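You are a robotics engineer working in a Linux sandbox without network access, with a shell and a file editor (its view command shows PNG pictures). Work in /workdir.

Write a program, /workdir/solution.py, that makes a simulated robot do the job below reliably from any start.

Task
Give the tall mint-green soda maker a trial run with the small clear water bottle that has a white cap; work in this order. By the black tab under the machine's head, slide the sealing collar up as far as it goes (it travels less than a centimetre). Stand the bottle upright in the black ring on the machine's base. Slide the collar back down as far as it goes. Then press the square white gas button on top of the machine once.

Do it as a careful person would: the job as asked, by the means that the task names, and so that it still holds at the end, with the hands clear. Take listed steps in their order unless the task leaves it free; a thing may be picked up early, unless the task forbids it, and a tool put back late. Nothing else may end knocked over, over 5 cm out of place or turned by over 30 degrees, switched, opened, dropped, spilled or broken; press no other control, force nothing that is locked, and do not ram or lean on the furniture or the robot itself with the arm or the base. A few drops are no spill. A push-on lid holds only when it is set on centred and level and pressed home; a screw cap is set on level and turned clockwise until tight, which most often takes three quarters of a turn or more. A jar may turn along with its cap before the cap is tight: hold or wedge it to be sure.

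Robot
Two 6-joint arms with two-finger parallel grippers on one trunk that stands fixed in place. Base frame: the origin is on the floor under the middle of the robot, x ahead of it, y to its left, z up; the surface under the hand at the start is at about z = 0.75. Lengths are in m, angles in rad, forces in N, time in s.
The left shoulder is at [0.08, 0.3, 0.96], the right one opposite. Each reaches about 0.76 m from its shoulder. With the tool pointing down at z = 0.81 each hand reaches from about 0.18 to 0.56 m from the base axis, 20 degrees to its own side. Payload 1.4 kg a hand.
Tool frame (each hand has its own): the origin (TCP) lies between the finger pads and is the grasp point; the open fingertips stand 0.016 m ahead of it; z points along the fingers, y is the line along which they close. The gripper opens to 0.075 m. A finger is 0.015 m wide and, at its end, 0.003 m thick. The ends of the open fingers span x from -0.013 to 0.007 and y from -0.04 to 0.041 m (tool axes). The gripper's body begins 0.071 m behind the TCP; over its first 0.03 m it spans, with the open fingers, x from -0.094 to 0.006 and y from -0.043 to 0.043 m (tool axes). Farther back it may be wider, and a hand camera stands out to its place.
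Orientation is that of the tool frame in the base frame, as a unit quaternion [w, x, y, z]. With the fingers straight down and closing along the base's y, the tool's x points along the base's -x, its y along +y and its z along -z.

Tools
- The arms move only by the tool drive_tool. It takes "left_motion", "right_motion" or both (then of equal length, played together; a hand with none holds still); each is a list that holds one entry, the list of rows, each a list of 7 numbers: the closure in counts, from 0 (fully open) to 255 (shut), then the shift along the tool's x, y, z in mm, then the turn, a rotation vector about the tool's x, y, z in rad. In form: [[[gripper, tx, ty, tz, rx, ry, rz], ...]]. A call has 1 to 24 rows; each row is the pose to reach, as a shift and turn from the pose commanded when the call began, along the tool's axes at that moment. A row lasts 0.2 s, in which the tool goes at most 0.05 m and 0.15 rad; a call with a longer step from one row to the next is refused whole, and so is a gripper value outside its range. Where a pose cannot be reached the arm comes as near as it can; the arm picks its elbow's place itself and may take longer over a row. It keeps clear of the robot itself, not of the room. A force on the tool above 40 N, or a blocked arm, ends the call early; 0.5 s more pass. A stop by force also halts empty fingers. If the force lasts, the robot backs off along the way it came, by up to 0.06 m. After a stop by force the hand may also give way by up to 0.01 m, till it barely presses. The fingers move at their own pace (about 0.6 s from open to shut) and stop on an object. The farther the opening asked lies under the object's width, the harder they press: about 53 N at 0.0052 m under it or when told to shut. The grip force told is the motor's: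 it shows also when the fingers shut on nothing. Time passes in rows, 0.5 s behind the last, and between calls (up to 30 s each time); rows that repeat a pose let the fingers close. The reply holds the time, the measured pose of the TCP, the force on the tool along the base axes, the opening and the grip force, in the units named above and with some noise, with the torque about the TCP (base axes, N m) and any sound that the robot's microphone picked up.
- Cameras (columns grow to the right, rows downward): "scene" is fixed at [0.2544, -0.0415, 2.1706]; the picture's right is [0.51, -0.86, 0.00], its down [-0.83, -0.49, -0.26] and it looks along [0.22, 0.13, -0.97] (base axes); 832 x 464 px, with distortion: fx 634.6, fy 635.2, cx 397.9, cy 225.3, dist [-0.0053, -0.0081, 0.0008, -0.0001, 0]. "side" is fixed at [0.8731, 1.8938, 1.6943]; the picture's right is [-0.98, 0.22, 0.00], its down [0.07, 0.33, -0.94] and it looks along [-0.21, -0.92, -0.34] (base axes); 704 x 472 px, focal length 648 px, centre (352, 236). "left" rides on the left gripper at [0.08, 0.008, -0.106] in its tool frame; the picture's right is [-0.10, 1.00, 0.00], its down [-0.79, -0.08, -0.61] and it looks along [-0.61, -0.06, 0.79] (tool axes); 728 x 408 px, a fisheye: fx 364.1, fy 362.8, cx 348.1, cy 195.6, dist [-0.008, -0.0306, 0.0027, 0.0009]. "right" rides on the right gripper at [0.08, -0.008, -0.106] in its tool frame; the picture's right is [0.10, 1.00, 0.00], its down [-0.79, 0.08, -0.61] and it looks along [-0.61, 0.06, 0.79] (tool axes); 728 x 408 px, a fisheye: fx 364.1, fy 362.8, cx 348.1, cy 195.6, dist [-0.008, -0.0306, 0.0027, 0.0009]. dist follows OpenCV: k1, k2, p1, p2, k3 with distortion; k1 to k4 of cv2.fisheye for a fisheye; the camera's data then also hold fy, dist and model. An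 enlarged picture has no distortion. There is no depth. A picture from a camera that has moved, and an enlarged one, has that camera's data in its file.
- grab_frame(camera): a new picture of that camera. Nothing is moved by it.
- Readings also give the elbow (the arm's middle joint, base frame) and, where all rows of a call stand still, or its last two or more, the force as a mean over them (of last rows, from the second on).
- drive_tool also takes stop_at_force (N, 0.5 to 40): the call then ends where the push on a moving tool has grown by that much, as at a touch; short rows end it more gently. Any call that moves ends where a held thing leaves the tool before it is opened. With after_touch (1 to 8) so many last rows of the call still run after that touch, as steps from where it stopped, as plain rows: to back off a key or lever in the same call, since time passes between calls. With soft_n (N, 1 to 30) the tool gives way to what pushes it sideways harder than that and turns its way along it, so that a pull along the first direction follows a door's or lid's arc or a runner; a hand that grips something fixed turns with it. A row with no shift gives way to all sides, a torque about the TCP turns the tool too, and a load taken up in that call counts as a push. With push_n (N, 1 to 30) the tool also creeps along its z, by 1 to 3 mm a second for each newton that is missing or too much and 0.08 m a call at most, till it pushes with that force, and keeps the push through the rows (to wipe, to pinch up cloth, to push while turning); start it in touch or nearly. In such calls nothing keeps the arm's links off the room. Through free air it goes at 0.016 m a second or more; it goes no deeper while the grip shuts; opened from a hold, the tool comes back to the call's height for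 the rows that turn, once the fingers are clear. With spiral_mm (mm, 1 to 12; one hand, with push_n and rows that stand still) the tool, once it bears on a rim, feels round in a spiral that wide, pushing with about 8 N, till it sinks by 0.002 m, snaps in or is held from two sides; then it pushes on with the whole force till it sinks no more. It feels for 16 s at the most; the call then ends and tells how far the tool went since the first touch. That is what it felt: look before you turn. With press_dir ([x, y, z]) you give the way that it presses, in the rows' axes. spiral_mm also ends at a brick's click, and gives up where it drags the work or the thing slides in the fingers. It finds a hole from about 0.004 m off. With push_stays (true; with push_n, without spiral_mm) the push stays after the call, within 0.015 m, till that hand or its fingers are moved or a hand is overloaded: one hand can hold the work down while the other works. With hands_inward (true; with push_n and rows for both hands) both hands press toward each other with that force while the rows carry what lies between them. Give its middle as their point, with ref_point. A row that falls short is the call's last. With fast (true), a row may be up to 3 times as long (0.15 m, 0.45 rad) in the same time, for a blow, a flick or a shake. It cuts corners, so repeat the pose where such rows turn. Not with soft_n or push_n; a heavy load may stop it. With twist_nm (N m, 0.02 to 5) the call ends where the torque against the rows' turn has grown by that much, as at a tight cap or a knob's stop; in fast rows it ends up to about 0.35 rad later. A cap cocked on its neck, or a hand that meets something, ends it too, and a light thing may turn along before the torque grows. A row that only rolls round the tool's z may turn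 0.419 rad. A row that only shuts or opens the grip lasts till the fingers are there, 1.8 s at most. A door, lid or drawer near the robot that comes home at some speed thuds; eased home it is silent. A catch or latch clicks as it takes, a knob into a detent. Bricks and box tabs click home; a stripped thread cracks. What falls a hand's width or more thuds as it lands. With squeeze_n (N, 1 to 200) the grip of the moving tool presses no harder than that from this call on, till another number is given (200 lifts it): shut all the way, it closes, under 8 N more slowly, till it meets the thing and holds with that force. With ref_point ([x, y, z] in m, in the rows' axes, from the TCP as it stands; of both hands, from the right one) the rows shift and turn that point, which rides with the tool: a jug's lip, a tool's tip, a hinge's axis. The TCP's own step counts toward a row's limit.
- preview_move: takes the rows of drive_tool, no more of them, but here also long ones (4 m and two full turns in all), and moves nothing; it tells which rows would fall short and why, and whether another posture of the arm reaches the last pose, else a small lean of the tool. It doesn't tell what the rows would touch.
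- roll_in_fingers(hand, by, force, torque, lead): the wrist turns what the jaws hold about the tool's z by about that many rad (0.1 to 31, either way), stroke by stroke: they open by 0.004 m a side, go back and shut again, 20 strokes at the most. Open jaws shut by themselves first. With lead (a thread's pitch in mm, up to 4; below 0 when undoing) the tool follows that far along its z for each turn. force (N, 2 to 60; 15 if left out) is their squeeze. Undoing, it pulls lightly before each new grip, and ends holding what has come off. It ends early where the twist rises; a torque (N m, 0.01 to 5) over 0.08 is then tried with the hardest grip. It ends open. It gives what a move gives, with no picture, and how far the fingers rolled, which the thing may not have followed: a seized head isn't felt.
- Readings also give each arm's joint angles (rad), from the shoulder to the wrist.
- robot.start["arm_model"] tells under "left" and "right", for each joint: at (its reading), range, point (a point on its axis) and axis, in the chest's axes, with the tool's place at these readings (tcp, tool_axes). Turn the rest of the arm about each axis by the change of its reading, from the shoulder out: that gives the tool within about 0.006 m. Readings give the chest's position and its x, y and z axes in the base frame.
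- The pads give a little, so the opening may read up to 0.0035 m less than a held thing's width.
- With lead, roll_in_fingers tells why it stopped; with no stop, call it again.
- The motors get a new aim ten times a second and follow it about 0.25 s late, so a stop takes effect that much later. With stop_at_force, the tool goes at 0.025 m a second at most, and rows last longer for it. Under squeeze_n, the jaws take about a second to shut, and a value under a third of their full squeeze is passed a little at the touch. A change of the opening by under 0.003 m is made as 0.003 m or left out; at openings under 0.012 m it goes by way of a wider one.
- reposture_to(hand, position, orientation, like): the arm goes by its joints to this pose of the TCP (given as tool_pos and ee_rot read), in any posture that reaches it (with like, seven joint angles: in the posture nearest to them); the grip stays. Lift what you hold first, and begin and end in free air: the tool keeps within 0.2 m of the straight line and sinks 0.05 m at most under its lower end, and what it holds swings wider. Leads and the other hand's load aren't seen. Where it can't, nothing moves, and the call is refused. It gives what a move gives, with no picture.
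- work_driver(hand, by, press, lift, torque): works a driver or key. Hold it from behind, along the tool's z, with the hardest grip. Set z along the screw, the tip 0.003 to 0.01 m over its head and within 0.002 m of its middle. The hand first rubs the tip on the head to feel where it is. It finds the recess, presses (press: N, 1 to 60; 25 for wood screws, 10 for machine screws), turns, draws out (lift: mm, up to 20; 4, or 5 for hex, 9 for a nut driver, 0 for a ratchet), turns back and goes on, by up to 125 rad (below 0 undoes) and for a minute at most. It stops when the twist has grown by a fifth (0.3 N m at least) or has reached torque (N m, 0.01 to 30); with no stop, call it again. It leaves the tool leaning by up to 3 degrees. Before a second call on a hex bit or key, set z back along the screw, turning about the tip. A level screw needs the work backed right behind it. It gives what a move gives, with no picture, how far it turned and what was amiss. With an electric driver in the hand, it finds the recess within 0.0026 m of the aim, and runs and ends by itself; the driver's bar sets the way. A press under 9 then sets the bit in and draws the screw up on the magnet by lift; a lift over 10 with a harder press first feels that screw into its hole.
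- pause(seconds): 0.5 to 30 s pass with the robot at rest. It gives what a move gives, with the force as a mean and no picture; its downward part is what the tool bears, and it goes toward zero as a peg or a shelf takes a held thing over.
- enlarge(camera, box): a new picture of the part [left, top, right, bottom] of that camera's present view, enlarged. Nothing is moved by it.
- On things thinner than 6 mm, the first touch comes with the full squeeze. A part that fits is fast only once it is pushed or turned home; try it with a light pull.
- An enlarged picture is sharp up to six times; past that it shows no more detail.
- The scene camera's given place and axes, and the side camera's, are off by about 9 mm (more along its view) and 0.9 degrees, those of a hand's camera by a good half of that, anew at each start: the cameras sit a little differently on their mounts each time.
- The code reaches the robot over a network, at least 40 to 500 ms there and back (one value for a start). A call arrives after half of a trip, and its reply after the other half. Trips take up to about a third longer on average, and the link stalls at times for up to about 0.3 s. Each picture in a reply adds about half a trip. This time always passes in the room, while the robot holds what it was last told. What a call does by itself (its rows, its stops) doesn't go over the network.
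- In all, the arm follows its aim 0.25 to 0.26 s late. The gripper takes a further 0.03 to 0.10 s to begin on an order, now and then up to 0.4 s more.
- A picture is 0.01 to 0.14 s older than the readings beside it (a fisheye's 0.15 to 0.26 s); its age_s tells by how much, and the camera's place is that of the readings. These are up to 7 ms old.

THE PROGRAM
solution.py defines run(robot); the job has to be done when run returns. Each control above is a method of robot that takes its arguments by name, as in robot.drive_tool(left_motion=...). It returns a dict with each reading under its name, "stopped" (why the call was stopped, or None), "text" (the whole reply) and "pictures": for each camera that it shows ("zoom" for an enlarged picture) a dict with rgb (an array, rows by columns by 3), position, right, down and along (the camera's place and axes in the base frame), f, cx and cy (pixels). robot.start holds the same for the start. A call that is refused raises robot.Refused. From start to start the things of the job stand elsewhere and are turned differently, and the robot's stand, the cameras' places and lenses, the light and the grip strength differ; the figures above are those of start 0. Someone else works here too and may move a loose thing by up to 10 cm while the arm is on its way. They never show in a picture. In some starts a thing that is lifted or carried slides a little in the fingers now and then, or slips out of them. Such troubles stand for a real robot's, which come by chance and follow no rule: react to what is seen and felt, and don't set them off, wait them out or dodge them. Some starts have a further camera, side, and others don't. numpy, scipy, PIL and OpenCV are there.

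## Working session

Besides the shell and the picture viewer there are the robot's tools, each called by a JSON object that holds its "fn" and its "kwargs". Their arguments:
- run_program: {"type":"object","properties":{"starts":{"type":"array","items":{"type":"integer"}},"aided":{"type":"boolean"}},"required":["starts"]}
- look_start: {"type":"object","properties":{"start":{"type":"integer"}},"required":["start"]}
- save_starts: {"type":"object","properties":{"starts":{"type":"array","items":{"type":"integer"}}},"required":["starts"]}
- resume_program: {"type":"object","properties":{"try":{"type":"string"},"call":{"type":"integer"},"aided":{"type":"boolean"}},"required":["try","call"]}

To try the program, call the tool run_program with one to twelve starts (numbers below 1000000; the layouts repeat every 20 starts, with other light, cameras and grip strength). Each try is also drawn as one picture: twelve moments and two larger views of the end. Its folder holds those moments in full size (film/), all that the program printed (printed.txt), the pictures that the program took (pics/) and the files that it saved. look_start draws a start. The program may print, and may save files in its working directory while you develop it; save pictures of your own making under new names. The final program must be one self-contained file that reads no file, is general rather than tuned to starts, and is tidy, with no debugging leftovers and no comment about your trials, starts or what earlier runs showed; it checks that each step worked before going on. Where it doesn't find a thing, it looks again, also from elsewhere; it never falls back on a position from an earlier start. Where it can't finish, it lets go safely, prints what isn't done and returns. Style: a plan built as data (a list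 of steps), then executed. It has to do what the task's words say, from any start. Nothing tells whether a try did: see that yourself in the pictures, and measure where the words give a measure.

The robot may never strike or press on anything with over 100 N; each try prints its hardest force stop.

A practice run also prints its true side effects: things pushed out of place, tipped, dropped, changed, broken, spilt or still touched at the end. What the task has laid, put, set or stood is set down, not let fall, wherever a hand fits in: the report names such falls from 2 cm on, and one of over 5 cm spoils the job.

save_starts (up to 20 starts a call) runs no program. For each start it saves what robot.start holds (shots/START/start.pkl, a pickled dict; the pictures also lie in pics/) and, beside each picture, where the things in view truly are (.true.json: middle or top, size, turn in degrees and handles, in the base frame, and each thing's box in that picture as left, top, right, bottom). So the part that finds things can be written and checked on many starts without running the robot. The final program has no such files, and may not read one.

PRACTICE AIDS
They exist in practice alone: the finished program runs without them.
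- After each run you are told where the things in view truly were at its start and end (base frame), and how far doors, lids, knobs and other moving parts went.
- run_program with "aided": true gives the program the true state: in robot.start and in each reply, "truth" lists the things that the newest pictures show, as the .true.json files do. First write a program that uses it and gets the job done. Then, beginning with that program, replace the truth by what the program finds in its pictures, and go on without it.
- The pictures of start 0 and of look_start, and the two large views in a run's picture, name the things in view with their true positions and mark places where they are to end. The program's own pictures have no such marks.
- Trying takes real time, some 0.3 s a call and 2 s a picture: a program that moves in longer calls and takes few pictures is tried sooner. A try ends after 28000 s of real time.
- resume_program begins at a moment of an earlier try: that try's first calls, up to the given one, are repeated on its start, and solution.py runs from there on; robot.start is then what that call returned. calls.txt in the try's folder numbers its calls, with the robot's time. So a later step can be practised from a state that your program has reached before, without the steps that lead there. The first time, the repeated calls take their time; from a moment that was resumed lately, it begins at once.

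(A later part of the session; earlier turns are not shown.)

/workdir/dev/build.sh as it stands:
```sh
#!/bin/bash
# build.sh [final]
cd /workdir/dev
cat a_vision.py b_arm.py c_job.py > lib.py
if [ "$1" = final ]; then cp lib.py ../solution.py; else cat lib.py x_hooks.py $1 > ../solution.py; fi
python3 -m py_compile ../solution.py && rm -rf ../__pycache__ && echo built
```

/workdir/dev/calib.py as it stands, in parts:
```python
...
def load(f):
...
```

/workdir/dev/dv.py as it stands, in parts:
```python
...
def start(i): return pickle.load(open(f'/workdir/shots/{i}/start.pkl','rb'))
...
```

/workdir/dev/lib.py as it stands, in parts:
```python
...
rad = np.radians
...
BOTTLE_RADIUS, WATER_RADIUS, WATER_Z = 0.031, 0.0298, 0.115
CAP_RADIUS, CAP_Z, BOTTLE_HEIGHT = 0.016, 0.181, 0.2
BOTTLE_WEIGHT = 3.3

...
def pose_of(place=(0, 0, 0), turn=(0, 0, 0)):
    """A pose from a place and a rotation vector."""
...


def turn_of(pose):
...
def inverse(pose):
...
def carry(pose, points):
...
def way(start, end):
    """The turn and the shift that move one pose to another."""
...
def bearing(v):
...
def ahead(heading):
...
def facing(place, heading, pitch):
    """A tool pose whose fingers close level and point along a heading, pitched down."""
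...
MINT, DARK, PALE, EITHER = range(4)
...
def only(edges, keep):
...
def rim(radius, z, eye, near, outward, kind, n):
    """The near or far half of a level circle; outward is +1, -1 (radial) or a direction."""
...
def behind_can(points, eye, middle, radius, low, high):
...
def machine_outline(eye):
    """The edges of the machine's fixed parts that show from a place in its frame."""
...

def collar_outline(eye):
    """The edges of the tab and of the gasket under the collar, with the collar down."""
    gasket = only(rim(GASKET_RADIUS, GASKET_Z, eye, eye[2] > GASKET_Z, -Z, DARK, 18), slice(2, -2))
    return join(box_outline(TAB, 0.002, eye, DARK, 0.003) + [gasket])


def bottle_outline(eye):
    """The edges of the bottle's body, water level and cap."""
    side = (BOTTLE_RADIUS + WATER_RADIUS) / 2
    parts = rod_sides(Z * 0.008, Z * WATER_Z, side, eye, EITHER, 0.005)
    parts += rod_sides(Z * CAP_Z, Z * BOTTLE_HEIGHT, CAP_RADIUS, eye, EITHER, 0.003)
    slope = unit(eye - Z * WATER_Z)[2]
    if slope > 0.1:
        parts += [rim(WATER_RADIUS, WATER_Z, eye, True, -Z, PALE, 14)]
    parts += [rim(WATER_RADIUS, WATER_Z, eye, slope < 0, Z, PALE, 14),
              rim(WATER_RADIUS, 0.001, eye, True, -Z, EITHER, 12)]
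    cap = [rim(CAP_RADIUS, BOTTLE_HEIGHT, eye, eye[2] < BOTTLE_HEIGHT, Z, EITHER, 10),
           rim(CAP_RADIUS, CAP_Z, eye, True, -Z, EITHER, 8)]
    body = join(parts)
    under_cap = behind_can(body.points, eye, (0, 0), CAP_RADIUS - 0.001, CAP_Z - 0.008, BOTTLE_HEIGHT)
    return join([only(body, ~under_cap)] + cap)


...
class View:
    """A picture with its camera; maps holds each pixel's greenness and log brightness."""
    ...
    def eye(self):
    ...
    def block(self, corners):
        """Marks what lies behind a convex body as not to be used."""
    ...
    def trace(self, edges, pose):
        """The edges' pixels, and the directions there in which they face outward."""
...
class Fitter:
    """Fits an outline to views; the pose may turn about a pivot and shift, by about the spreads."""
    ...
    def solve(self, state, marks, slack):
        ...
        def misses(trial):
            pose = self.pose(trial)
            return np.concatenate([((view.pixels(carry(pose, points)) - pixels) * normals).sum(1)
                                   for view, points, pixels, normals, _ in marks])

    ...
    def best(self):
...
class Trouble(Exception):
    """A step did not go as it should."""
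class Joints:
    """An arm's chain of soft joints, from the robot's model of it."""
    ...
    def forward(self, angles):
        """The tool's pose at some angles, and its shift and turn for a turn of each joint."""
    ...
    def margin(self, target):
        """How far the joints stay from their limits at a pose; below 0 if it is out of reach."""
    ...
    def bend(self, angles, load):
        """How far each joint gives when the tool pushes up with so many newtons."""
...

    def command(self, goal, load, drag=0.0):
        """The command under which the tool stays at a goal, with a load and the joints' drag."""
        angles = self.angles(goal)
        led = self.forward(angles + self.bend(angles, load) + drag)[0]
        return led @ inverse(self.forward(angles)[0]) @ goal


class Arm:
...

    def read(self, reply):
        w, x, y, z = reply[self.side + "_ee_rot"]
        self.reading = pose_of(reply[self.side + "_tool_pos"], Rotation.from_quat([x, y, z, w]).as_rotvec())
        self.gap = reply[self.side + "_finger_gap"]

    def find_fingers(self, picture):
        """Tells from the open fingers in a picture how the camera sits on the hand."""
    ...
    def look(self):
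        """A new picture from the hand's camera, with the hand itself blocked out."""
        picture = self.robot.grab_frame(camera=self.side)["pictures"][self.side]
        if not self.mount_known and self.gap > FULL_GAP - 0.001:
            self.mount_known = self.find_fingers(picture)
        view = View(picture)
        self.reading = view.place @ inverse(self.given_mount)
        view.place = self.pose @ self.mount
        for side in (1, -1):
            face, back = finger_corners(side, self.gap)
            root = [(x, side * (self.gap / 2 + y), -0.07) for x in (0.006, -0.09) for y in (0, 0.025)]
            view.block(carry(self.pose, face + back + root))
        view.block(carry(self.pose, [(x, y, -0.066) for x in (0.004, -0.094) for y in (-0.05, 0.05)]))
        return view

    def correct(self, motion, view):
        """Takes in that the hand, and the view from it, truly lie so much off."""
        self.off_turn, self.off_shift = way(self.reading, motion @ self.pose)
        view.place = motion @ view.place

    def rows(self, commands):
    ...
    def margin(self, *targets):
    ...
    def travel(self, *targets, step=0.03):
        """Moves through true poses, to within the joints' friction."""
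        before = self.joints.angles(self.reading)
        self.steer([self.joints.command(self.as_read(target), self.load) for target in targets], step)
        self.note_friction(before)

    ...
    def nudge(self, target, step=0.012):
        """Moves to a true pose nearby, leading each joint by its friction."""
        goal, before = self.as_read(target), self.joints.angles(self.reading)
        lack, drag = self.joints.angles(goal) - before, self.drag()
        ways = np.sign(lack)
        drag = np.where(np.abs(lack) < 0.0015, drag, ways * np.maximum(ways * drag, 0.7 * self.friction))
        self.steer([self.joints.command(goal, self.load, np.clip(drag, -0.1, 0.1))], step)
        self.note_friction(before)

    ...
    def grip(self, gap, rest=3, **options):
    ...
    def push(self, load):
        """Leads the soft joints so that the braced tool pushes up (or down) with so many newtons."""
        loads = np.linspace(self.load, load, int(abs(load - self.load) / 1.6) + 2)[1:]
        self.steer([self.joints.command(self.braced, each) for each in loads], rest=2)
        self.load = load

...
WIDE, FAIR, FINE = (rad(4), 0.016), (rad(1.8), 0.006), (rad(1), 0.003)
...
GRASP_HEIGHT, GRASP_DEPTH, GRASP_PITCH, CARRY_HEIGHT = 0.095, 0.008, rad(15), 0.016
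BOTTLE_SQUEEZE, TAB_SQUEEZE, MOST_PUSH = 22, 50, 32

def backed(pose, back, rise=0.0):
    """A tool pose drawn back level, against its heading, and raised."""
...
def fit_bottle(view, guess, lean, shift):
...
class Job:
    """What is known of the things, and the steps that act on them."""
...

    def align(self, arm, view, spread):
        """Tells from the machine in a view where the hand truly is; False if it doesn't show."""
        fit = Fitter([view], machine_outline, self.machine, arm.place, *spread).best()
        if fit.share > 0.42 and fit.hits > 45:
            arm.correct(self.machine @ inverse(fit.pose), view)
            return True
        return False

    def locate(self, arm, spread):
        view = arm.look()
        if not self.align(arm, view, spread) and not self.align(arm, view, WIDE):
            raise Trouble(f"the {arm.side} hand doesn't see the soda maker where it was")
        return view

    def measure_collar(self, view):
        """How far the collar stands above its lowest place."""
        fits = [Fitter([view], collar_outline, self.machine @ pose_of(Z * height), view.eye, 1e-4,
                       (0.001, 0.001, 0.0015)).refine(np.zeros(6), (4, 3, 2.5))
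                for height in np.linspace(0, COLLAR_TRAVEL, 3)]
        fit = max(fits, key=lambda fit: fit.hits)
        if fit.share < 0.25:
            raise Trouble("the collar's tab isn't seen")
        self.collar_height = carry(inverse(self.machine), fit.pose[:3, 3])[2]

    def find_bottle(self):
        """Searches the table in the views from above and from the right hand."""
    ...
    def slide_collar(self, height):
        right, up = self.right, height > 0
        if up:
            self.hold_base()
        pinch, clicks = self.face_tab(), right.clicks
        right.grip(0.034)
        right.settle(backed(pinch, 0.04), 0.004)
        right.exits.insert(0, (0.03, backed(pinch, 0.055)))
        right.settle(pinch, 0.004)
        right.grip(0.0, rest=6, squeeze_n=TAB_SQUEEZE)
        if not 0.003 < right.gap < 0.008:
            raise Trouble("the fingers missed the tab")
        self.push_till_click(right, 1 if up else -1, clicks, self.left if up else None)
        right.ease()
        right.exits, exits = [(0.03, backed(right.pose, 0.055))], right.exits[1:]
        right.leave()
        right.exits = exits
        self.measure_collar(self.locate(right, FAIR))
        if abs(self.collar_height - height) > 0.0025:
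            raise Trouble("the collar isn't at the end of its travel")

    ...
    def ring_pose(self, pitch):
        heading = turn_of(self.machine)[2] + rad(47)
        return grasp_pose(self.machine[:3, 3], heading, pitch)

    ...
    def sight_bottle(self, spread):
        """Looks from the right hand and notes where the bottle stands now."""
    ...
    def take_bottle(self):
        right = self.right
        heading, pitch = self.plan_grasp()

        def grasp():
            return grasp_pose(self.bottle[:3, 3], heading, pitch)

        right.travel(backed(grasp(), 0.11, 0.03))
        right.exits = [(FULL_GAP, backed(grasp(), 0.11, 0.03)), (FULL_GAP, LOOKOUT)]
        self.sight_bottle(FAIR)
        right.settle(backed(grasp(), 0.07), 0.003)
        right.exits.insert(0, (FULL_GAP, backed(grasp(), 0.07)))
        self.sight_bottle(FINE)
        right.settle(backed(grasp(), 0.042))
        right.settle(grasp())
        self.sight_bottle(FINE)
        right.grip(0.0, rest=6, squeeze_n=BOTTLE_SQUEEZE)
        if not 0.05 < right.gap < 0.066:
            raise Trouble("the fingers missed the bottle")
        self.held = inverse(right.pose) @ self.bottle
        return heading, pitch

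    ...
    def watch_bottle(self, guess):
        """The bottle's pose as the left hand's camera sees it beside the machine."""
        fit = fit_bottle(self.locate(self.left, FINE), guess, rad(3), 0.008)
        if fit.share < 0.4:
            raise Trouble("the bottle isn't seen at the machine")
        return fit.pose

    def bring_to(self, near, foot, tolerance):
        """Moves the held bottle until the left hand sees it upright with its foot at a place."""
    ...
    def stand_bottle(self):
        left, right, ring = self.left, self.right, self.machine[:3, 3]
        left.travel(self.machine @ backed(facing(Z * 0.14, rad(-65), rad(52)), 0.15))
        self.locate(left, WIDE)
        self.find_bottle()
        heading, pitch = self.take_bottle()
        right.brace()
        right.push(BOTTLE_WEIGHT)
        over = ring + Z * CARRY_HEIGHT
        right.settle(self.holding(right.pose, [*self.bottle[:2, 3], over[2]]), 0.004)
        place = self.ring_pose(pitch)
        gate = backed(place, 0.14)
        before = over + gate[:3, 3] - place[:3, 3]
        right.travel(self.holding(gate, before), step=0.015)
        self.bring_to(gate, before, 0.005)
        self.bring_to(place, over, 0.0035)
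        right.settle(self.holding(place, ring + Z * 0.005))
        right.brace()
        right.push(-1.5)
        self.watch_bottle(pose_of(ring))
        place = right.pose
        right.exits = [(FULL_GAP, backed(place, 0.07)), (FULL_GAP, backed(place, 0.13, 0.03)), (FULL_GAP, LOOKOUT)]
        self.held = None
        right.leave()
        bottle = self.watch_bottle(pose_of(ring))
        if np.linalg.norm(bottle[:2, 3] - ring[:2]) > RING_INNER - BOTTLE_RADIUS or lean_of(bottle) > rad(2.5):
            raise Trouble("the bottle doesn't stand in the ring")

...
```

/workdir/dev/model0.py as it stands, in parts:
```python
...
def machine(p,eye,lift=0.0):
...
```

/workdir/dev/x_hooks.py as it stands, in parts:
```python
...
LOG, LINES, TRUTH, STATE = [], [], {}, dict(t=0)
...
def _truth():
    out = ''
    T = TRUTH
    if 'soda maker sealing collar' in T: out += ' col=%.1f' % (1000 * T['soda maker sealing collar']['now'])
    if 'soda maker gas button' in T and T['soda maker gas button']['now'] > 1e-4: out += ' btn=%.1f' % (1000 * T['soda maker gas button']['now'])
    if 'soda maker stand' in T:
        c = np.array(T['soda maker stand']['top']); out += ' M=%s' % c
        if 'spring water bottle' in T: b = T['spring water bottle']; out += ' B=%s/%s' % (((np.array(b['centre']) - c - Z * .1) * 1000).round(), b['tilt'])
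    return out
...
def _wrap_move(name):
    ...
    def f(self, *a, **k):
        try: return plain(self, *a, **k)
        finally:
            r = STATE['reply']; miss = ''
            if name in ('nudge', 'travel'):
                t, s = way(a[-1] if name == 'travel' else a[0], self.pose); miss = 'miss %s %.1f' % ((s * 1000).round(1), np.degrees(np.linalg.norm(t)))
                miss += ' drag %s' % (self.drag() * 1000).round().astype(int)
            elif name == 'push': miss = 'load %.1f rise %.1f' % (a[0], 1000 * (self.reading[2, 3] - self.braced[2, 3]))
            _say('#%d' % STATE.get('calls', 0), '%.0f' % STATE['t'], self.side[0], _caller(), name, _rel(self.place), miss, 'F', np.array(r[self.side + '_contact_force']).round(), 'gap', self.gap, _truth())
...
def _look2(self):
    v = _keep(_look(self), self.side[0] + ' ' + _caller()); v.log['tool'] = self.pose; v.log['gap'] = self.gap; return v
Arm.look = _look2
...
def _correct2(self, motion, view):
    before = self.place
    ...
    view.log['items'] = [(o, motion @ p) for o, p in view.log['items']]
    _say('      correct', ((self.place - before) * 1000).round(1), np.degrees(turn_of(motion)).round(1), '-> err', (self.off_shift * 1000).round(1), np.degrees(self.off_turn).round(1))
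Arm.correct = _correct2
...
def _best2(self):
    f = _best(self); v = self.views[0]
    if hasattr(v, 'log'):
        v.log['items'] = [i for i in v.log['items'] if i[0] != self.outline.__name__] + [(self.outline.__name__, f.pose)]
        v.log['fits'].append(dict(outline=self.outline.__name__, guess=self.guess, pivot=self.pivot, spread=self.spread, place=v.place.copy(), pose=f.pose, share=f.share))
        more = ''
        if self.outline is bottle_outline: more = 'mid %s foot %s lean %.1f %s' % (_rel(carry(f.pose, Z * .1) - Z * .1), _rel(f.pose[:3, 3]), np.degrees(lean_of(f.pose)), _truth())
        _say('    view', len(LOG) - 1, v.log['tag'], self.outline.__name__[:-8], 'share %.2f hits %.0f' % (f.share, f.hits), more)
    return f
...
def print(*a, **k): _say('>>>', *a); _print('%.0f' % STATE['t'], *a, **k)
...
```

View /workdir/v/m.png

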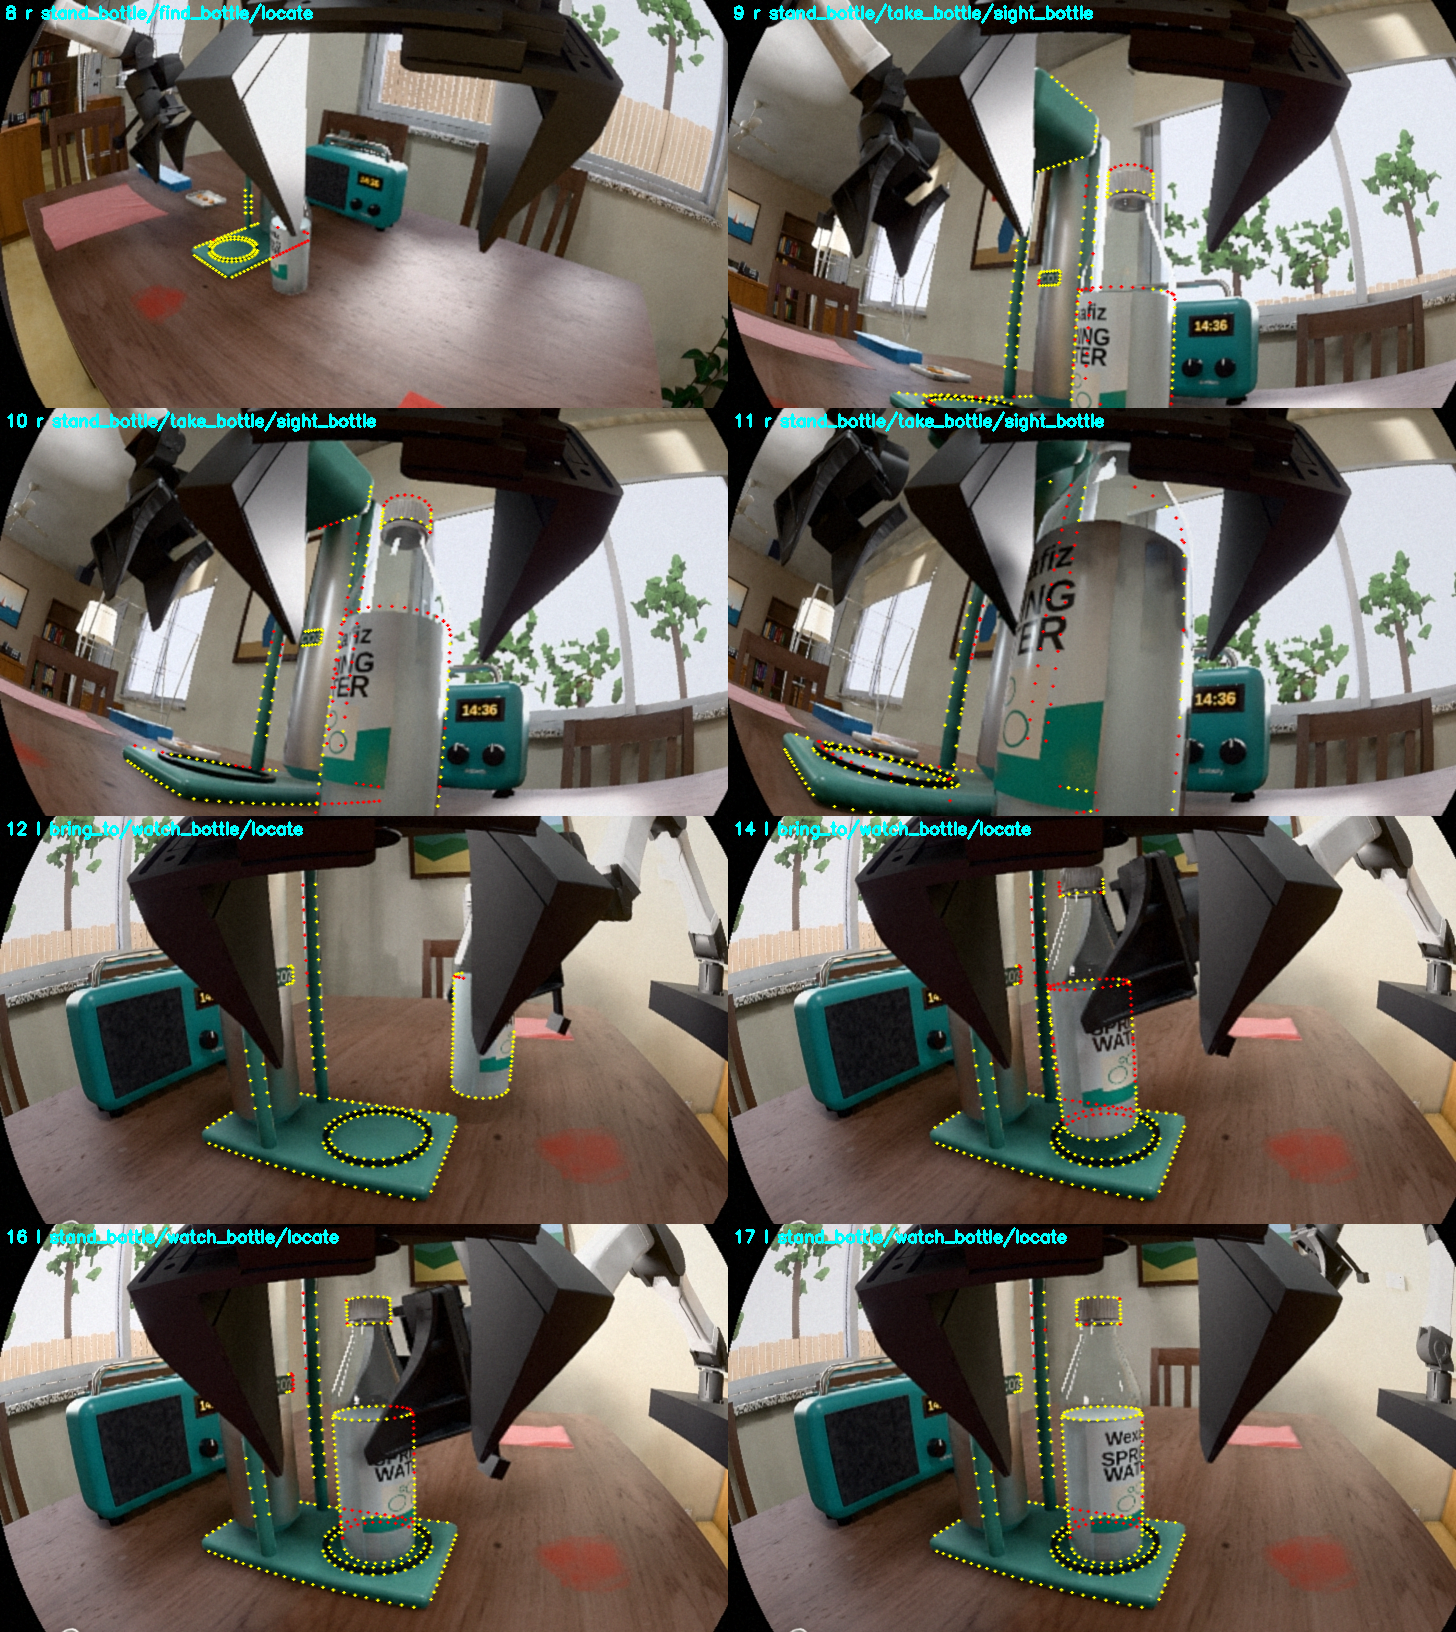

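```bash
cd /workdir/dev; python3 rv.py 012_start13 8 9 10 12
```

```text
(no output)
```

View /workdir/v/m.png

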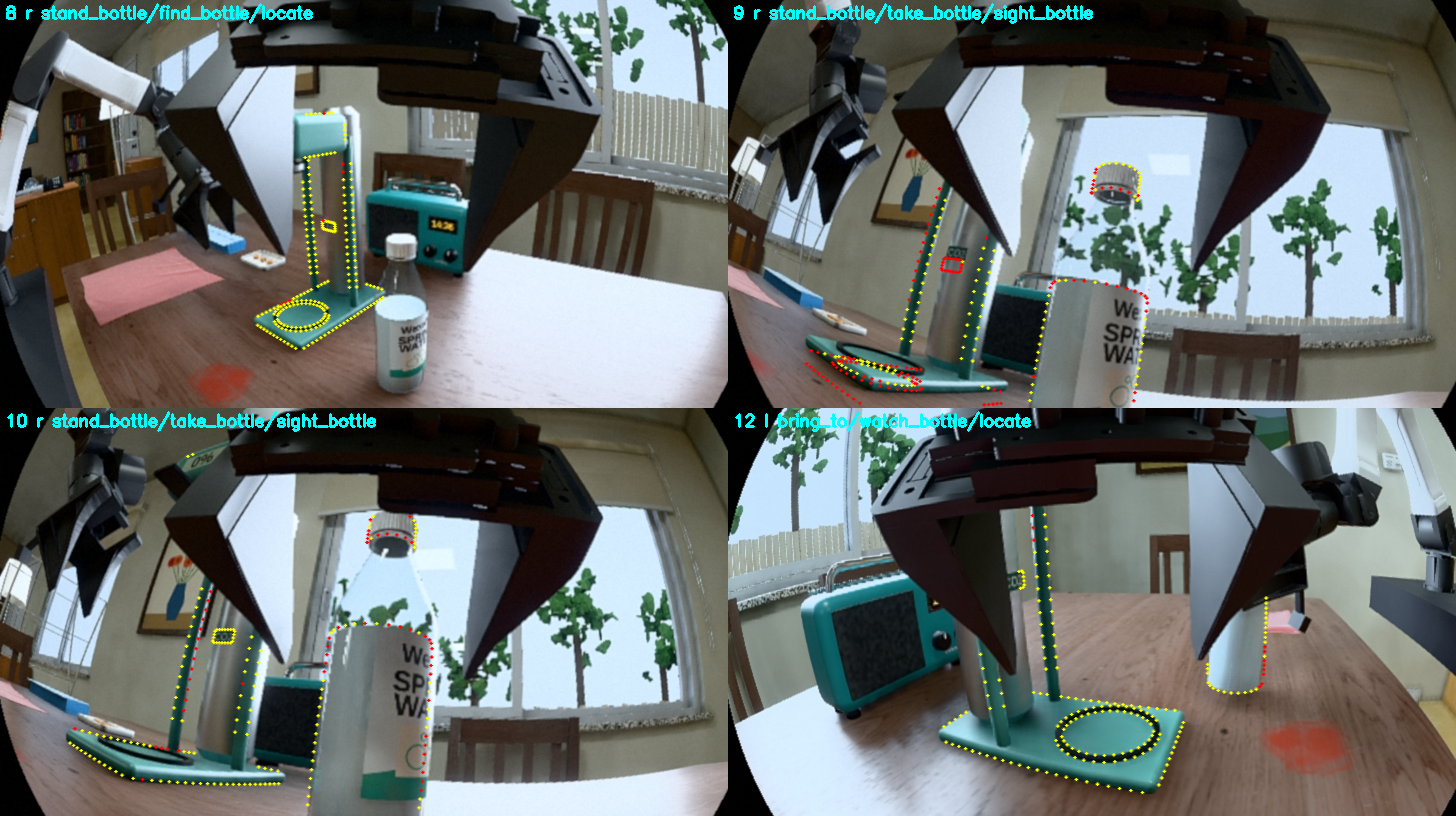

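```bash
cd /workdir/dev; python3 - <<'E'
s=open('a_vision.py').read()
s=s.replace("BOTTLE_WEIGHT = 3.3","BOTTLE_WEIGHT = 5.0")
s=s.replace("""    if slope > 0.1:
        parts += [rim(WATER_RADIUS, WATER_Z, eye, True, -Z, PALE, 14)]
    parts += [rim(WATER_RADIUS, WATER_Z, eye, slope < 0, Z, PALE, 14),
""","""    water = PALE if slope > 0.7 else EITHER
    if slope > 0.1:
        parts += [rim(WATER_RADIUS, WATER_Z, eye, True, -Z, water, 14)]
    parts += [rim(WATER_RADIUS, WATER_Z, eye, slope < 0, Z, water, 14),
""")
s=s.replace('''def collar_outline(eye):''','''def machine_beside(foot):
    """The machine's outline without what a bottle hides that stands at a place in its frame."""
    def outline(eye):
        edges = machine_outline(eye)
        return only(edges, ~behind_can(edges.points, eye, foot[:2], BOTTLE_RADIUS + 0.003, foot[2], foot[2] + CAP_Z))
    return outline


def collar_outline(eye):''')
open('a_vision.py','w').write(s)

s=open('b_arm.py').read()
a=s.index('    def command(self, goal'); b=s.index('    def read(self, reply)')
s=s[:a]+'''    def turned(self, pose, turns, load=0.0):
        """A pose with its joints turned on by some angles, and by what a load bends them."""
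        angles = self.angles(pose)
        return self.forward(angles + turns + self.bend(angles, load))[0] @ inverse(self.forward(angles)[0]) @ pose


class Arm:
    """One arm.

    error holds what the pictures tell of its readings: six joint offsets and a shift.
    load is the upward force that the tool is to exert.
    exits lists the (gap, pose) pairs by which the hand can leave the place where it is.
    """

    ERROR_SPREAD = np.array([0.01, 0.012, 0.012, 0.04, 0.04, 0.07, 0.012, 0.012, 0.004])
    ERROR_DRIFT = np.array([0.003, 0.005, 0.005, 0.012, 0.008, 0.012, 0.002, 0.002, 0.002])

    def __init__(self, robot, side, team):
        self.robot, self.side, self.team = robot, side, team
        self.joints = Joints(robot.start, side)
        self.read(robot.start)
        self.aim = self.braced = self.reading
        self.error, self.doubt = np.zeros(9), np.diag(self.ERROR_SPREAD ** 2)
        self.friction = np.zeros(6)
        self.closure, self.load, self.clicks, self.exits = 0, 0.0, 0, []
        self.mount = self.given_mount = inverse(self.reading) @ View(robot.start["pictures"][side]).place
        self.mount_known = self.find_fingers(robot.start["pictures"][side])

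    @property
    def pose(self):
        """The tool's true pose."""
        return pose_of(self.error[6:]) @ self.joints.turned(self.reading, self.error[:6])

    @property
    def place(self):
        return self.pose[:3, 3]

    def as_read(self, target):
        return self.joints.turned(pose_of(-self.error[6:]) @ target, -self.error[:6])

'''+s[b:]
s=s.replace('''        view.place = self.pose @ self.mount
        for side''','''        pose = self.pose
        view.place = pose @ self.mount
        for side''').replace("view.block(carry(self.pose,","view.block(carry(pose,")
s=s.replace('''        self.off_turn, self.off_shift = way(self.reading, motion @ self.pose)
        view.place = motion @ view.place
''','''        truly, doubt = motion @ self.pose, self.doubt + np.diag(self.ERROR_DRIFT ** 2)
        slope = np.hstack([self.joints.forward(self.joints.angles(self.reading))[1], np.eye(6, 3)])
        gain = doubt @ slope.T @ inverse(slope @ doubt @ slope.T + 1e-8 * np.eye(6))
        for _ in range(3):
            turn, shift = way(self.pose, truly)
            self.error = self.error + gain @ np.r_[shift, turn]
        self.doubt = doubt - gain @ slope @ doubt
        view.place = motion @ view.place
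''')
s=s.replace("self.joints.command(self.as_read(target), self.load)","self.joints.turned(self.as_read(target), 0, self.load)")
s=s.replace("self.joints.command(goal, self.load, np.clip(drag, -0.1, 0.1))","self.joints.turned(goal, np.clip(drag, -0.1, 0.1), self.load)")
s=s.replace("self.joints.command(self.braced, each)","self.joints.turned(self.braced, 0, each)")
open('b_arm.py','w').write(s)

s=open('c_job.py').read()
a=s.index('    def align('); b=s.index('    def measure_collar')
s=s[:a]+'''    def align(self, arm, view, spread):
        """Tells from the machine in a view where the hand truly is; False if it doesn't show."""
        outline = machine_outline
        if self.bottle is not None:
            outline = machine_beside(carry(inverse(self.machine), self.bottle[:3, 3]))
        fit = Fitter([view], outline, self.machine, arm.place, *spread).best()
        if fit.share < 0.6:
            fit = max(fit, Fitter([view], outline, self.machine, arm.place, *WIDE).best(), key=lambda fit: fit.hits)
        if fit.share < 0.45 or fit.hits < 45:
            return False
        arm.correct(self.machine @ inverse(fit.pose), view)
        return True

    def locate(self, arm, spread):
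        view = arm.look()
        if not self.align(arm, view, spread):
            raise Trouble(f"the {arm.side} hand doesn't see the soda maker where it was")
        return view

'''+s[b:]
s=s.replace("""        self.sight_bottle(FINE)
        right.grip(0.0, rest=6""","""        right.grip(0.0, rest=6""")
s=s.replace('''        fit = fit_bottle(self.locate(self.left, FINE), guess, rad(3), 0.008)
        if fit.share < 0.4:
            raise Trouble("the bottle isn't seen at the machine")
        return fit.pose
''','''        self.bottle = guess
        fit = fit_bottle(self.locate(self.left, FINE), guess, rad(3), 0.008)
        if fit.share < 0.4:
            raise Trouble("the bottle isn't seen at the machine")
        self.bottle = fit.pose
        return fit.pose

    def turn_watch(self, foot):
        """Sets the left hand so that it sees a place near the ring between its fingers."""
        station = carry(self.machine, Z * 0.15 - 0.27 * ahead(rad(-62)))
        heading = bearing(foot - station) + rad(2)
        self.left.travel(facing(station + 0.105 * ahead(heading), heading, rad(50)))
''')
s=s.replace('''        left.travel(self.machine @ backed(facing(Z * 0.14, rad(-65), rad(52)), 0.15))
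        self.locate(left, WIDE)
        self.find_bottle()
''','''        self.turn_watch(carry(self.machine, -GATE * ahead(RING_HEADING)))
        self.locate(left, WIDE)
        self.find_bottle()
''')
s=s.replace("turn_of(self.machine)[2] + rad(47)","turn_of(self.machine)[2] + RING_HEADING").replace("backed(place, 0.14)","backed(place, GATE)")
s=s.replace("BOTTLE_SQUEEZE, TAB_SQUEEZE, MOST_PUSH = 22,","RING_HEADING, GATE = rad(47), 0.135\nBOTTLE_SQUEEZE, TAB_SQUEEZE, MOST_PUSH = 25,")
s=s.replace("""        self.bring_to(place, over, 0.0035)""","""        self.turn_watch(ring)
        self.bring_to(place, over, 0.0035)""")
open('c_job.py','w').write(s)

s=open('x_hooks.py').read()
s=s.replace("'-> err', (self.off_shift * 1000).round(1), np.degrees(self.off_turn).round(1))","'-> err', np.degrees(self.error[:6]).round(1), (self.error[6:] * 1000).round(1))")
s=s.replace("v.log['gap'] = self.gap;","v.log['gap'] = self.gap; v.log['reading'] = self.reading.copy();")
s=s.replace("""        v.log['items'] = [i for i in v.log['items'] if i[0] != self.outline.__name__] + [(self.outline.__name__, f.pose)]
        v.log['fits'].append(dict(outline=self.outline.__name__,""","""        name = self.outline.__name__ if self.outline.__name__ != 'outline' else 'machine_outline'
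        v.log['items'] = [i for i in v.log['items'] if i[0] != name] + [(name, f.pose)]
        v.log['fits'].append(dict(outline=name,""").replace("self.outline.__name__[:-8]","name[:-8]")
s=s.replace("""        try: return plain(self, *a, **k)
        finally:
            r =""","""        calls = STATE.get('calls', 0)
        try: return plain(self, *a, **k)
        finally:
          if STATE.get('calls', 0) > calls:
            r =""")
s=s.replace("out += ' M=%s' % c","out += ' M=%s' % c if np.abs(c - STATE.setdefault('M0', c)).max() > 0.0015 else ''")
open('x_hooks.py','w').write(s)
E
./build.sh
cat > tr.sh <<'E'
#!/bin/bash
# tr.sh RUN [from-pattern] [to-pattern]
f=$(ls -d /workdir/runs/$1* | head -1)/trace.txt
sed -n "/${2:-.}/,/${3:-ZZZZ}/p" $f | sed 's/  */ /g; s/\[ /[/g; s/ \]/]/g; s/\. / /g; s/\.\]/]/g; s/stand_bottle\///; s/slide_collar\///; s/ col=0.0 / /; s/ gap 0.07[45][0-9]*//; s/\/settle//' | cut -c1-230
E
chmod +x tr.sh
python3 - <<'E'
import sys; sys.path.insert(0,'/workdir/dev')
from lib import *
import pickle
S=pickle.load(open('/workdir/shots/0/start.pkl','rb'))
class R: start=S
job=Job(R)
job.left.travel=lambda p: print(round(job.left.margin(p),2),end=' ')
for x in (.55,.65):
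  for y in (.03,.13):
    job.machine=pose_of((x,y,.764)); job.turn_watch(carry(job.machine,-GATE*ahead(RING_HEADING))); job.turn_watch(job.machine[:3,3]); print(x,y)
E
```

```text
built
0.72 0.99 0.55 0.03
0.48 0.8 0.55 0.13
0.46 0.75 0.65 0.03
0.24 0.59 0.65 0.13
```

{"fn": "run_program", "kwargs": {"starts": [13,3,5,2], "aided": true}}

```text
start 13: the program ran to its end; ended at 105 s after 106 calls; force stops 0; side effects: spring water bottle is still touched; spring water bottle was let fall 2 cm into its place; picture: runs/013_start13/film.png
truly, at the start (base frame, m): soda maker sealing collar middle [0.536, 0.03, 1.002], slid to 0.0075 (shut 0.0, open 0.008); spring water bottle middle [0.529, -0.179, 0.85], turned -10.0 degrees; soda maker stand top [0.55, 0.03, 0.764], turned -90.0 degrees; soda maker gas button middle [0.56, 0.03, 1.088], slid to -0.0 (shut 0.0, open 0.004); red napkin middle [0.4, -0.45, 0.752], its own corners [[0.476, -0.527, 0.751], [0.477, -0.52, 0.752], [0.471, -0.522, 0.753], [0.47, -0.523, 0.754]], 26% lying open; red napkin middle [0.399, 0.451, 0.75], its own corners [[0.555, 0.293, 0.751], [0.557, 0.594, 0.755], [0.253, 0.603, 0.751], [0.251, 0.301, 0.751]], 100% lying open; chewable vitamin tablet middle [0.67, 0.3, 0.757], turned 90.0 degrees; chewable vitamin tablet middle [0.67, 0.272, 0.757], turned 90.0 degrees; chewable vitamin tablet middle [0.67, 0.328, 0.757], turned 90.0 degrees; little tablet dish middle [0.67, 0.3, 0.756], turned 90.0 degrees; sunday pill box lid middle [0.663, 0.436, 0.778], turned to -0.0 degrees (shut 0.0, open 110.0); saturday pill box lid middle [0.663, 0.474, 0.778], turned to -0.0 degrees (shut 0.0, open 110.0); soda maker middle [0.6, 0.03, 0.922], turned -90.0 degrees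; friday pill box lid middle [0.663, 0.512, 0.778], turned to -0.0 degrees (shut 0.0, open 110.0); thursday pill box lid middle [0.663, 0.55, 0.778], turned to -0.0 degrees (shut 0.0, open 110.0); weekly pill box middle [0.67, 0.55, 0.763], turned -90.0 degrees
truly, at the end (base frame, m): soda maker sealing collar middle [0.536, 0.03, 1.01], slid to 0.0 (shut 0.0, open 0.008); spring water bottle middle [0.494, -0.126, 0.852], turned -18.0 degrees; soda maker stand top [0.55, 0.03, 0.764], turned -90.0 degrees; soda maker gas button middle [0.56, 0.03, 1.089], slid to -0.0 (shut 0.0, open 0.004); soda maker middle [0.6, 0.03, 0.922], turned -90.0 degrees; chewable vitamin tablet middle [0.67, 0.272, 0.757], turned 90.0 degrees; chewable vitamin tablet middle [0.67, 0.3, 0.757], turned 90.0 degrees; little tablet dish middle [0.67, 0.3, 0.756], turned 90.0 degrees; chewable vitamin tablet middle [0.67, 0.328, 0.757], turned 90.0 degrees; red napkin middle [0.399, 0.451, 0.75], its own corners [[0.555, 0.293, 0.751], [0.557, 0.594, 0.755], [0.253, 0.603, 0.751], [0.251, 0.301, 0.751]], 100% lying open; radio tuning knob middle [0.831, -0.099, 0.806], turned to 0.0 degrees (shut 0.0, open 270.0); radio volume knob middle [0.831, -0.052, 0.806], turned to 0.0 degrees (shut 0.0, open 270.0); sunday pill box lid middle [0.663, 0.436, 0.778], turned to -0.0 degrees (shut 0.0, open 110.0); radio middle [0.882, 0.0, 0.846], turned -90.0 degrees; red napkin middle [0.4, -0.45, 0.752], its own corners [[0.476, -0.527, 0.751], [0.477, -0.52, 0.752], [0.471, -0.522, 0.753], [0.47, -0.523, 0.754]], 26% lying open; saturday pill box lid middle [0.663, 0.474, 0.778], turned to -0.0 degrees (shut 0.0, open 110.0)
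truly, parts that move: soda maker sealing collar slides from 0 (shut) to 8 (open) mm: 7.5 at the start, -0 to 7.5 on the way, 0 at the end; soda maker gas button slides from 0 (shut) to 4 (open) mm: -0 at the start, -0 to -0 on the way, -0 at the end; sunday pill box lid turns from 0 (shut) to 110 (open) degrees: -0 at the start, -0 to -0 on the way, -0 at the end; saturday pill box lid turns from 0 (shut) to 110 (open) degrees: -0 at the start, -0 to -0 on the way, -0 at the end; friday pill box lid turns from 0 (shut) to 110 (open) degrees: -0 at the start, -0 to -0 on the way, -0 at the end; thursday pill box lid turns from 0 (shut) to 110 (open) degrees: -0 at the start, -0 to -0 on the way, -0 at the end; radio volume knob turns from 0 (shut) to 270 (open) degrees: 0 at the start, 0 to 0 on the way, 0 at the end; radio tuning knob turns from 0 (shut) to 270 (open) degrees: 0 at the start, 0 to 0 on the way, 0 at the end
0 Done: find the soda maker
75 Done: slide the collar up
105 Trouble: stand the bottle in the ring: the right arm was stopped on its way (stopped in row 7 (right hand): the held thing left the tool; the commanded pose is now the measured one)

start 3: the program ran to its end; ended at 270 s after 245 calls; force stops 0; side effects: none; picture: runs/013_start3/film.png
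truly, at the start (base frame, m): soda maker sealing collar middle [0.636, 0.13, 1.002], slid to 0.0075 (shut 0.0, open 0.008); spring water bottle middle [0.773, -0.056, 0.85], turned -130.0 degrees; soda maker stand top [0.65, 0.13, 0.764], turned -90.0 degrees; soda maker gas button middle [0.66, 0.13, 1.088], slid to -0.0 (shut 0.0, open 0.004); red napkin middle [0.5, -0.35, 0.752], its own corners [[0.576, -0.427, 0.751], [0.577, -0.42, 0.752], [0.571, -0.422, 0.753], [0.57, -0.423, 0.754]], 26% lying open; red napkin middle [0.499, 0.551, 0.75], its own corners [[0.655, 0.393, 0.751], [0.657, 0.694, 0.755], [0.353, 0.703, 0.751], [0.351, 0.401, 0.751]], 100% lying open; soda maker middle [0.7, 0.13, 0.922], turned -90.0 degrees; chewable vitamin tablet middle [0.77, 0.372, 0.757], turned 90.0 degrees; chewable vitamin tablet middle [0.77, 0.4, 0.757], turned 90.0 degrees; little tablet dish middle [0.77, 0.4, 0.756], turned 90.0 degrees; chewable vitamin tablet middle [0.77, 0.428, 0.757], turned 90.0 degrees
truly, at the end (base frame, m): soda maker sealing collar middle [0.636, 0.13, 1.002], slid to 0.0075 (shut 0.0, open 0.008); spring water bottle middle [0.642, 0.134, 0.864], turned -99.0 degrees; soda maker stand top [0.65, 0.13, 0.764], turned -90.0 degrees; soda maker gas button middle [0.66, 0.13, 1.089], slid to -0.0 (shut 0.0, open 0.004); soda maker middle [0.7, 0.13, 0.922], turned -90.0 degrees; red napkin middle [0.5, -0.35, 0.752], its own corners [[0.576, -0.427, 0.751], [0.577, -0.42, 0.752], [0.571, -0.422, 0.753], [0.57, -0.423, 0.754]], 26% lying open
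truly, parts that move: soda maker sealing collar slides from 0 (shut) to 8 (open) mm: 7.5 at the start, -0 to 7.5 on the way, 7.5 at the end; soda maker gas button slides from 0 (shut) to 4 (open) mm: -0 at the start, -0 to 2.8 on the way, -0 at the end; sunday pill box lid turns from 0 (shut) to 110 (open) degrees: -0 at the start, -0 to -0 on the way, -0 at the end; saturday pill box lid turns from 0 (shut) to 110 (open) degrees: -0 at the start, -0 to -0 on the way, -0 at the end; friday pill box lid turns from 0 (shut) to 110 (open) degrees: -0 at the start, -0 to -0 on the way, -0 at the end; radio volume knob turns from 0 (shut) to 270 (open) degrees: 0 at the start, 0 to 0 on the way, 0 at the end; radio tuning knob turns from 0 (shut) to 270 (open) degrees: 0 at the start, 0 to 0 on the way, 0 at the end; thursday pill box lid turns from 0 (shut) to 110 (open) degrees: -0 at the start, -0 to -0 on the way, -0 at the end
0 Done: find the soda maker
90 Done: slide the collar up
186 Done: stand the bottle in the ring
236 Done: slide the collar down
270 Done: press the gas button

start 5: the program ran to its end; ended at 178 s after 180 calls; force stops 0; side effects: none; picture: runs/013_start5/film.png
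truly, at the start (base frame, m): soda maker sealing collar middle [0.536, 0.13, 1.002], slid to 0.0075 (shut 0.0, open 0.008); spring water bottle middle [0.477, -0.158, 0.85], turned -59.0 degrees; soda maker stand top [0.55, 0.13, 0.764], turned -90.0 degrees; soda maker gas button middle [0.56, 0.13, 1.088], slid to -0.0 (shut 0.0, open 0.004); red napkin middle [0.4, -0.35, 0.752], its own corners [[0.476, -0.427, 0.751], [0.477, -0.42, 0.752], [0.471, -0.422, 0.753], [0.47, -0.423, 0.754]], 26% lying open; red napkin middle [0.399, 0.551, 0.75], its own corners [[0.555, 0.393, 0.751], [0.557, 0.694, 0.755], [0.253, 0.703, 0.751], [0.251, 0.401, 0.751]], 100% lying open; soda maker middle [0.6, 0.13, 0.922], turned -90.0 degrees; chewable vitamin tablet middle [0.67, 0.372, 0.757], turned 90.0 degrees; chewable vitamin tablet middle [0.67, 0.4, 0.757], turned 90.0 degrees; little tablet dish middle [0.67, 0.4, 0.756], turned 90.0 degrees; chewable vitamin tablet middle [0.67, 0.428, 0.757], turned 90.0 degrees; sunday pill box lid middle [0.663, 0.536, 0.778], turned to -0.0 degrees (shut 0.0, open 110.0); saturday pill box lid middle [0.663, 0.574, 0.778], turned to -0.0 degrees (shut 0.0, open 110.0); friday pill box lid middle [0.663, 0.612, 0.778], turned to -0.0 degrees (shut 0.0, open 110.0)
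truly, at the end (base frame, m): soda maker sealing collar middle [0.536, 0.13, 1.01], slid to 0.0 (shut 0.0, open 0.008); spring water bottle middle [0.545, 0.128, 0.864], turned -67.0 degrees; soda maker stand top [0.55, 0.13, 0.764], turned -90.0 degrees; soda maker gas button middle [0.56, 0.13, 1.089], slid to -0.0 (shut 0.0, open 0.004); soda maker middle [0.6, 0.13, 0.922], turned -90.0 degrees; chewable vitamin tablet middle [0.67, 0.372, 0.757], turned 90.0 degrees; chewable vitamin tablet middle [0.67, 0.4, 0.757], turned 90.0 degrees; little tablet dish middle [0.67, 0.4, 0.756], turned 90.0 degrees; chewable vitamin tablet middle [0.67, 0.428, 0.757], turned 90.0 degrees; red napkin middle [0.399, 0.551, 0.75], its own corners [[0.555, 0.393, 0.751], [0.557, 0.694, 0.755], [0.253, 0.703, 0.751], [0.251, 0.401, 0.751]], 100% lying open; radio volume knob middle [0.831, 0.048, 0.806], turned to 0.0 degrees (shut 0.0, open 270.0); radio tuning knob middle [0.831, 0.001, 0.806], turned to 0.0 degrees (shut 0.0, open 270.0); radio middle [0.882, 0.1, 0.846], turned -90.0 degrees
truly, parts that move: soda maker sealing collar slides from 0 (shut) to 8 (open) mm: 7.5 at the start, -0 to 7.5 on the way, 0 at the end; soda maker gas button slides from 0 (shut) to 4 (open) mm: -0 at the start, -0 to -0 on the way, -0 at the end; sunday pill box lid turns from 0 (shut) to 110 (open) degrees: -0 at the start, -0 to -0 on the way, -0 at the end; saturday pill box lid turns from 0 (shut) to 110 (open) degrees: -0 at the start, -0 to -0 on the way, -0 at the end; friday pill box lid turns from 0 (shut) to 110 (open) degrees: -0 at the start, -0 to -0 on the way, -0 at the end; thursday pill box lid turns from 0 (shut) to 110 (open) degrees: -0 at the start, -0 to -0 on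 the way, -0 at the end; radio volume knob turns from 0 (shut) to 270 (open) degrees: 0 at the start, 0 to 0 on the way, 0 at the end; radio tuning knob turns from 0 (shut) to 270 (open) degrees: 0 at the start, 0 to 0 on the way, 0 at the end
0 Done: find the soda maker
86 Done: slide the collar up
152 Done: stand the bottle in the ring
178 Trouble: slide the collar down: the fingers missed the tab

start 2: the program ran to its end; ended at 254 s after 244 calls; force stops 0; side effects: none; picture: runs/013_start2/film.png
truly, at the start (base frame, m): soda maker sealing collar middle [0.636, 0.08, 1.002], slid to 0.0075 (shut 0.0, open 0.008); spring water bottle middle [0.775, -0.11, 0.85], turned 69.0 degrees; soda maker stand top [0.65, 0.08, 0.764], turned -90.0 degrees; soda maker gas button middle [0.66, 0.08, 1.088], slid to -0.0 (shut 0.0, open 0.004); red napkin middle [0.5, -0.4, 0.752], its own corners [[0.576, -0.477, 0.751], [0.577, -0.47, 0.752], [0.571, -0.472, 0.753], [0.57, -0.473, 0.754]], 26% lying open; red napkin middle [0.499, 0.501, 0.75], its own corners [[0.655, 0.343, 0.751], [0.657, 0.644, 0.755], [0.353, 0.653, 0.751], [0.351, 0.351, 0.751]], 100% lying open; chewable vitamin tablet middle [0.77, 0.322, 0.757], turned 90.0 degrees; soda maker middle [0.7, 0.08, 0.922], turned -90.0 degrees; chewable vitamin tablet middle [0.77, 0.35, 0.757], turned 90.0 degrees; little tablet dish middle [0.77, 0.35, 0.756], turned 90.0 degrees; chewable vitamin tablet middle [0.77, 0.378, 0.757], turned 90.0 degrees; sunday pill box lid middle [0.763, 0.486, 0.778], turned to -0.0 degrees (shut 0.0, open 110.0); saturday pill box lid middle [0.763, 0.524, 0.778], turned to -0.0 degrees (shut 0.0, open 110.0)
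truly, at the end (base frame, m): soda maker sealing collar middle [0.636, 0.08, 1.002], slid to 0.0075 (shut 0.0, open 0.008); spring water bottle middle [0.647, 0.079, 0.864], turned 101.0 degrees; soda maker stand top [0.65, 0.08, 0.764], turned -90.0 degrees; soda maker gas button middle [0.66, 0.08, 1.089], slid to -0.0 (shut 0.0, open 0.004); soda maker middle [0.7, 0.08, 0.922], turned -90.0 degrees; red napkin middle [0.5, -0.4, 0.752], its own corners [[0.576, -0.477, 0.751], [0.577, -0.47, 0.752], [0.571, -0.472, 0.753], [0.57, -0.473, 0.754]], 26% lying open
truly, parts that move: soda maker sealing collar slides from 0 (shut) to 8 (open) mm: 7.5 at the start, -0 to 7.5 on the way, 7.5 at the end; soda maker gas button slides from 0 (shut) to 4 (open) mm: -0 at the start, -0 to 3.3 on the way, -0 at the end; sunday pill box lid turns from 0 (shut) to 110 (open) degrees: -0 at the start, -0 to -0 on the way, -0 at the end; saturday pill box lid turns from 0 (shut) to 110 (open) degrees: -0 at the start, -0 to -0 on the way, -0 at the end; friday pill box lid turns from 0 (shut) to 110 (open) degrees: -0 at the start, -0 to -0 on the way, -0 at the end; radio volume knob turns from 0 (shut) to 270 (open) degrees: 0 at the start, 0 to 0 on the way, 0 at the end; thursday pill box lid turns from 0 (shut) to 110 (open) degrees: -0 at the start, -0 to -0 on the way, -0 at the end; radio tuning knob turns from 0 (shut) to 270 (open) degrees: 0 at the start, 0 to 0 on the way, 0 at the end
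0 Done: find the soda maker
84 Done: slide the collar up
170 Done: stand the bottle in the ring
222 Done: slide the collar down
254 Done: press the gas button
```

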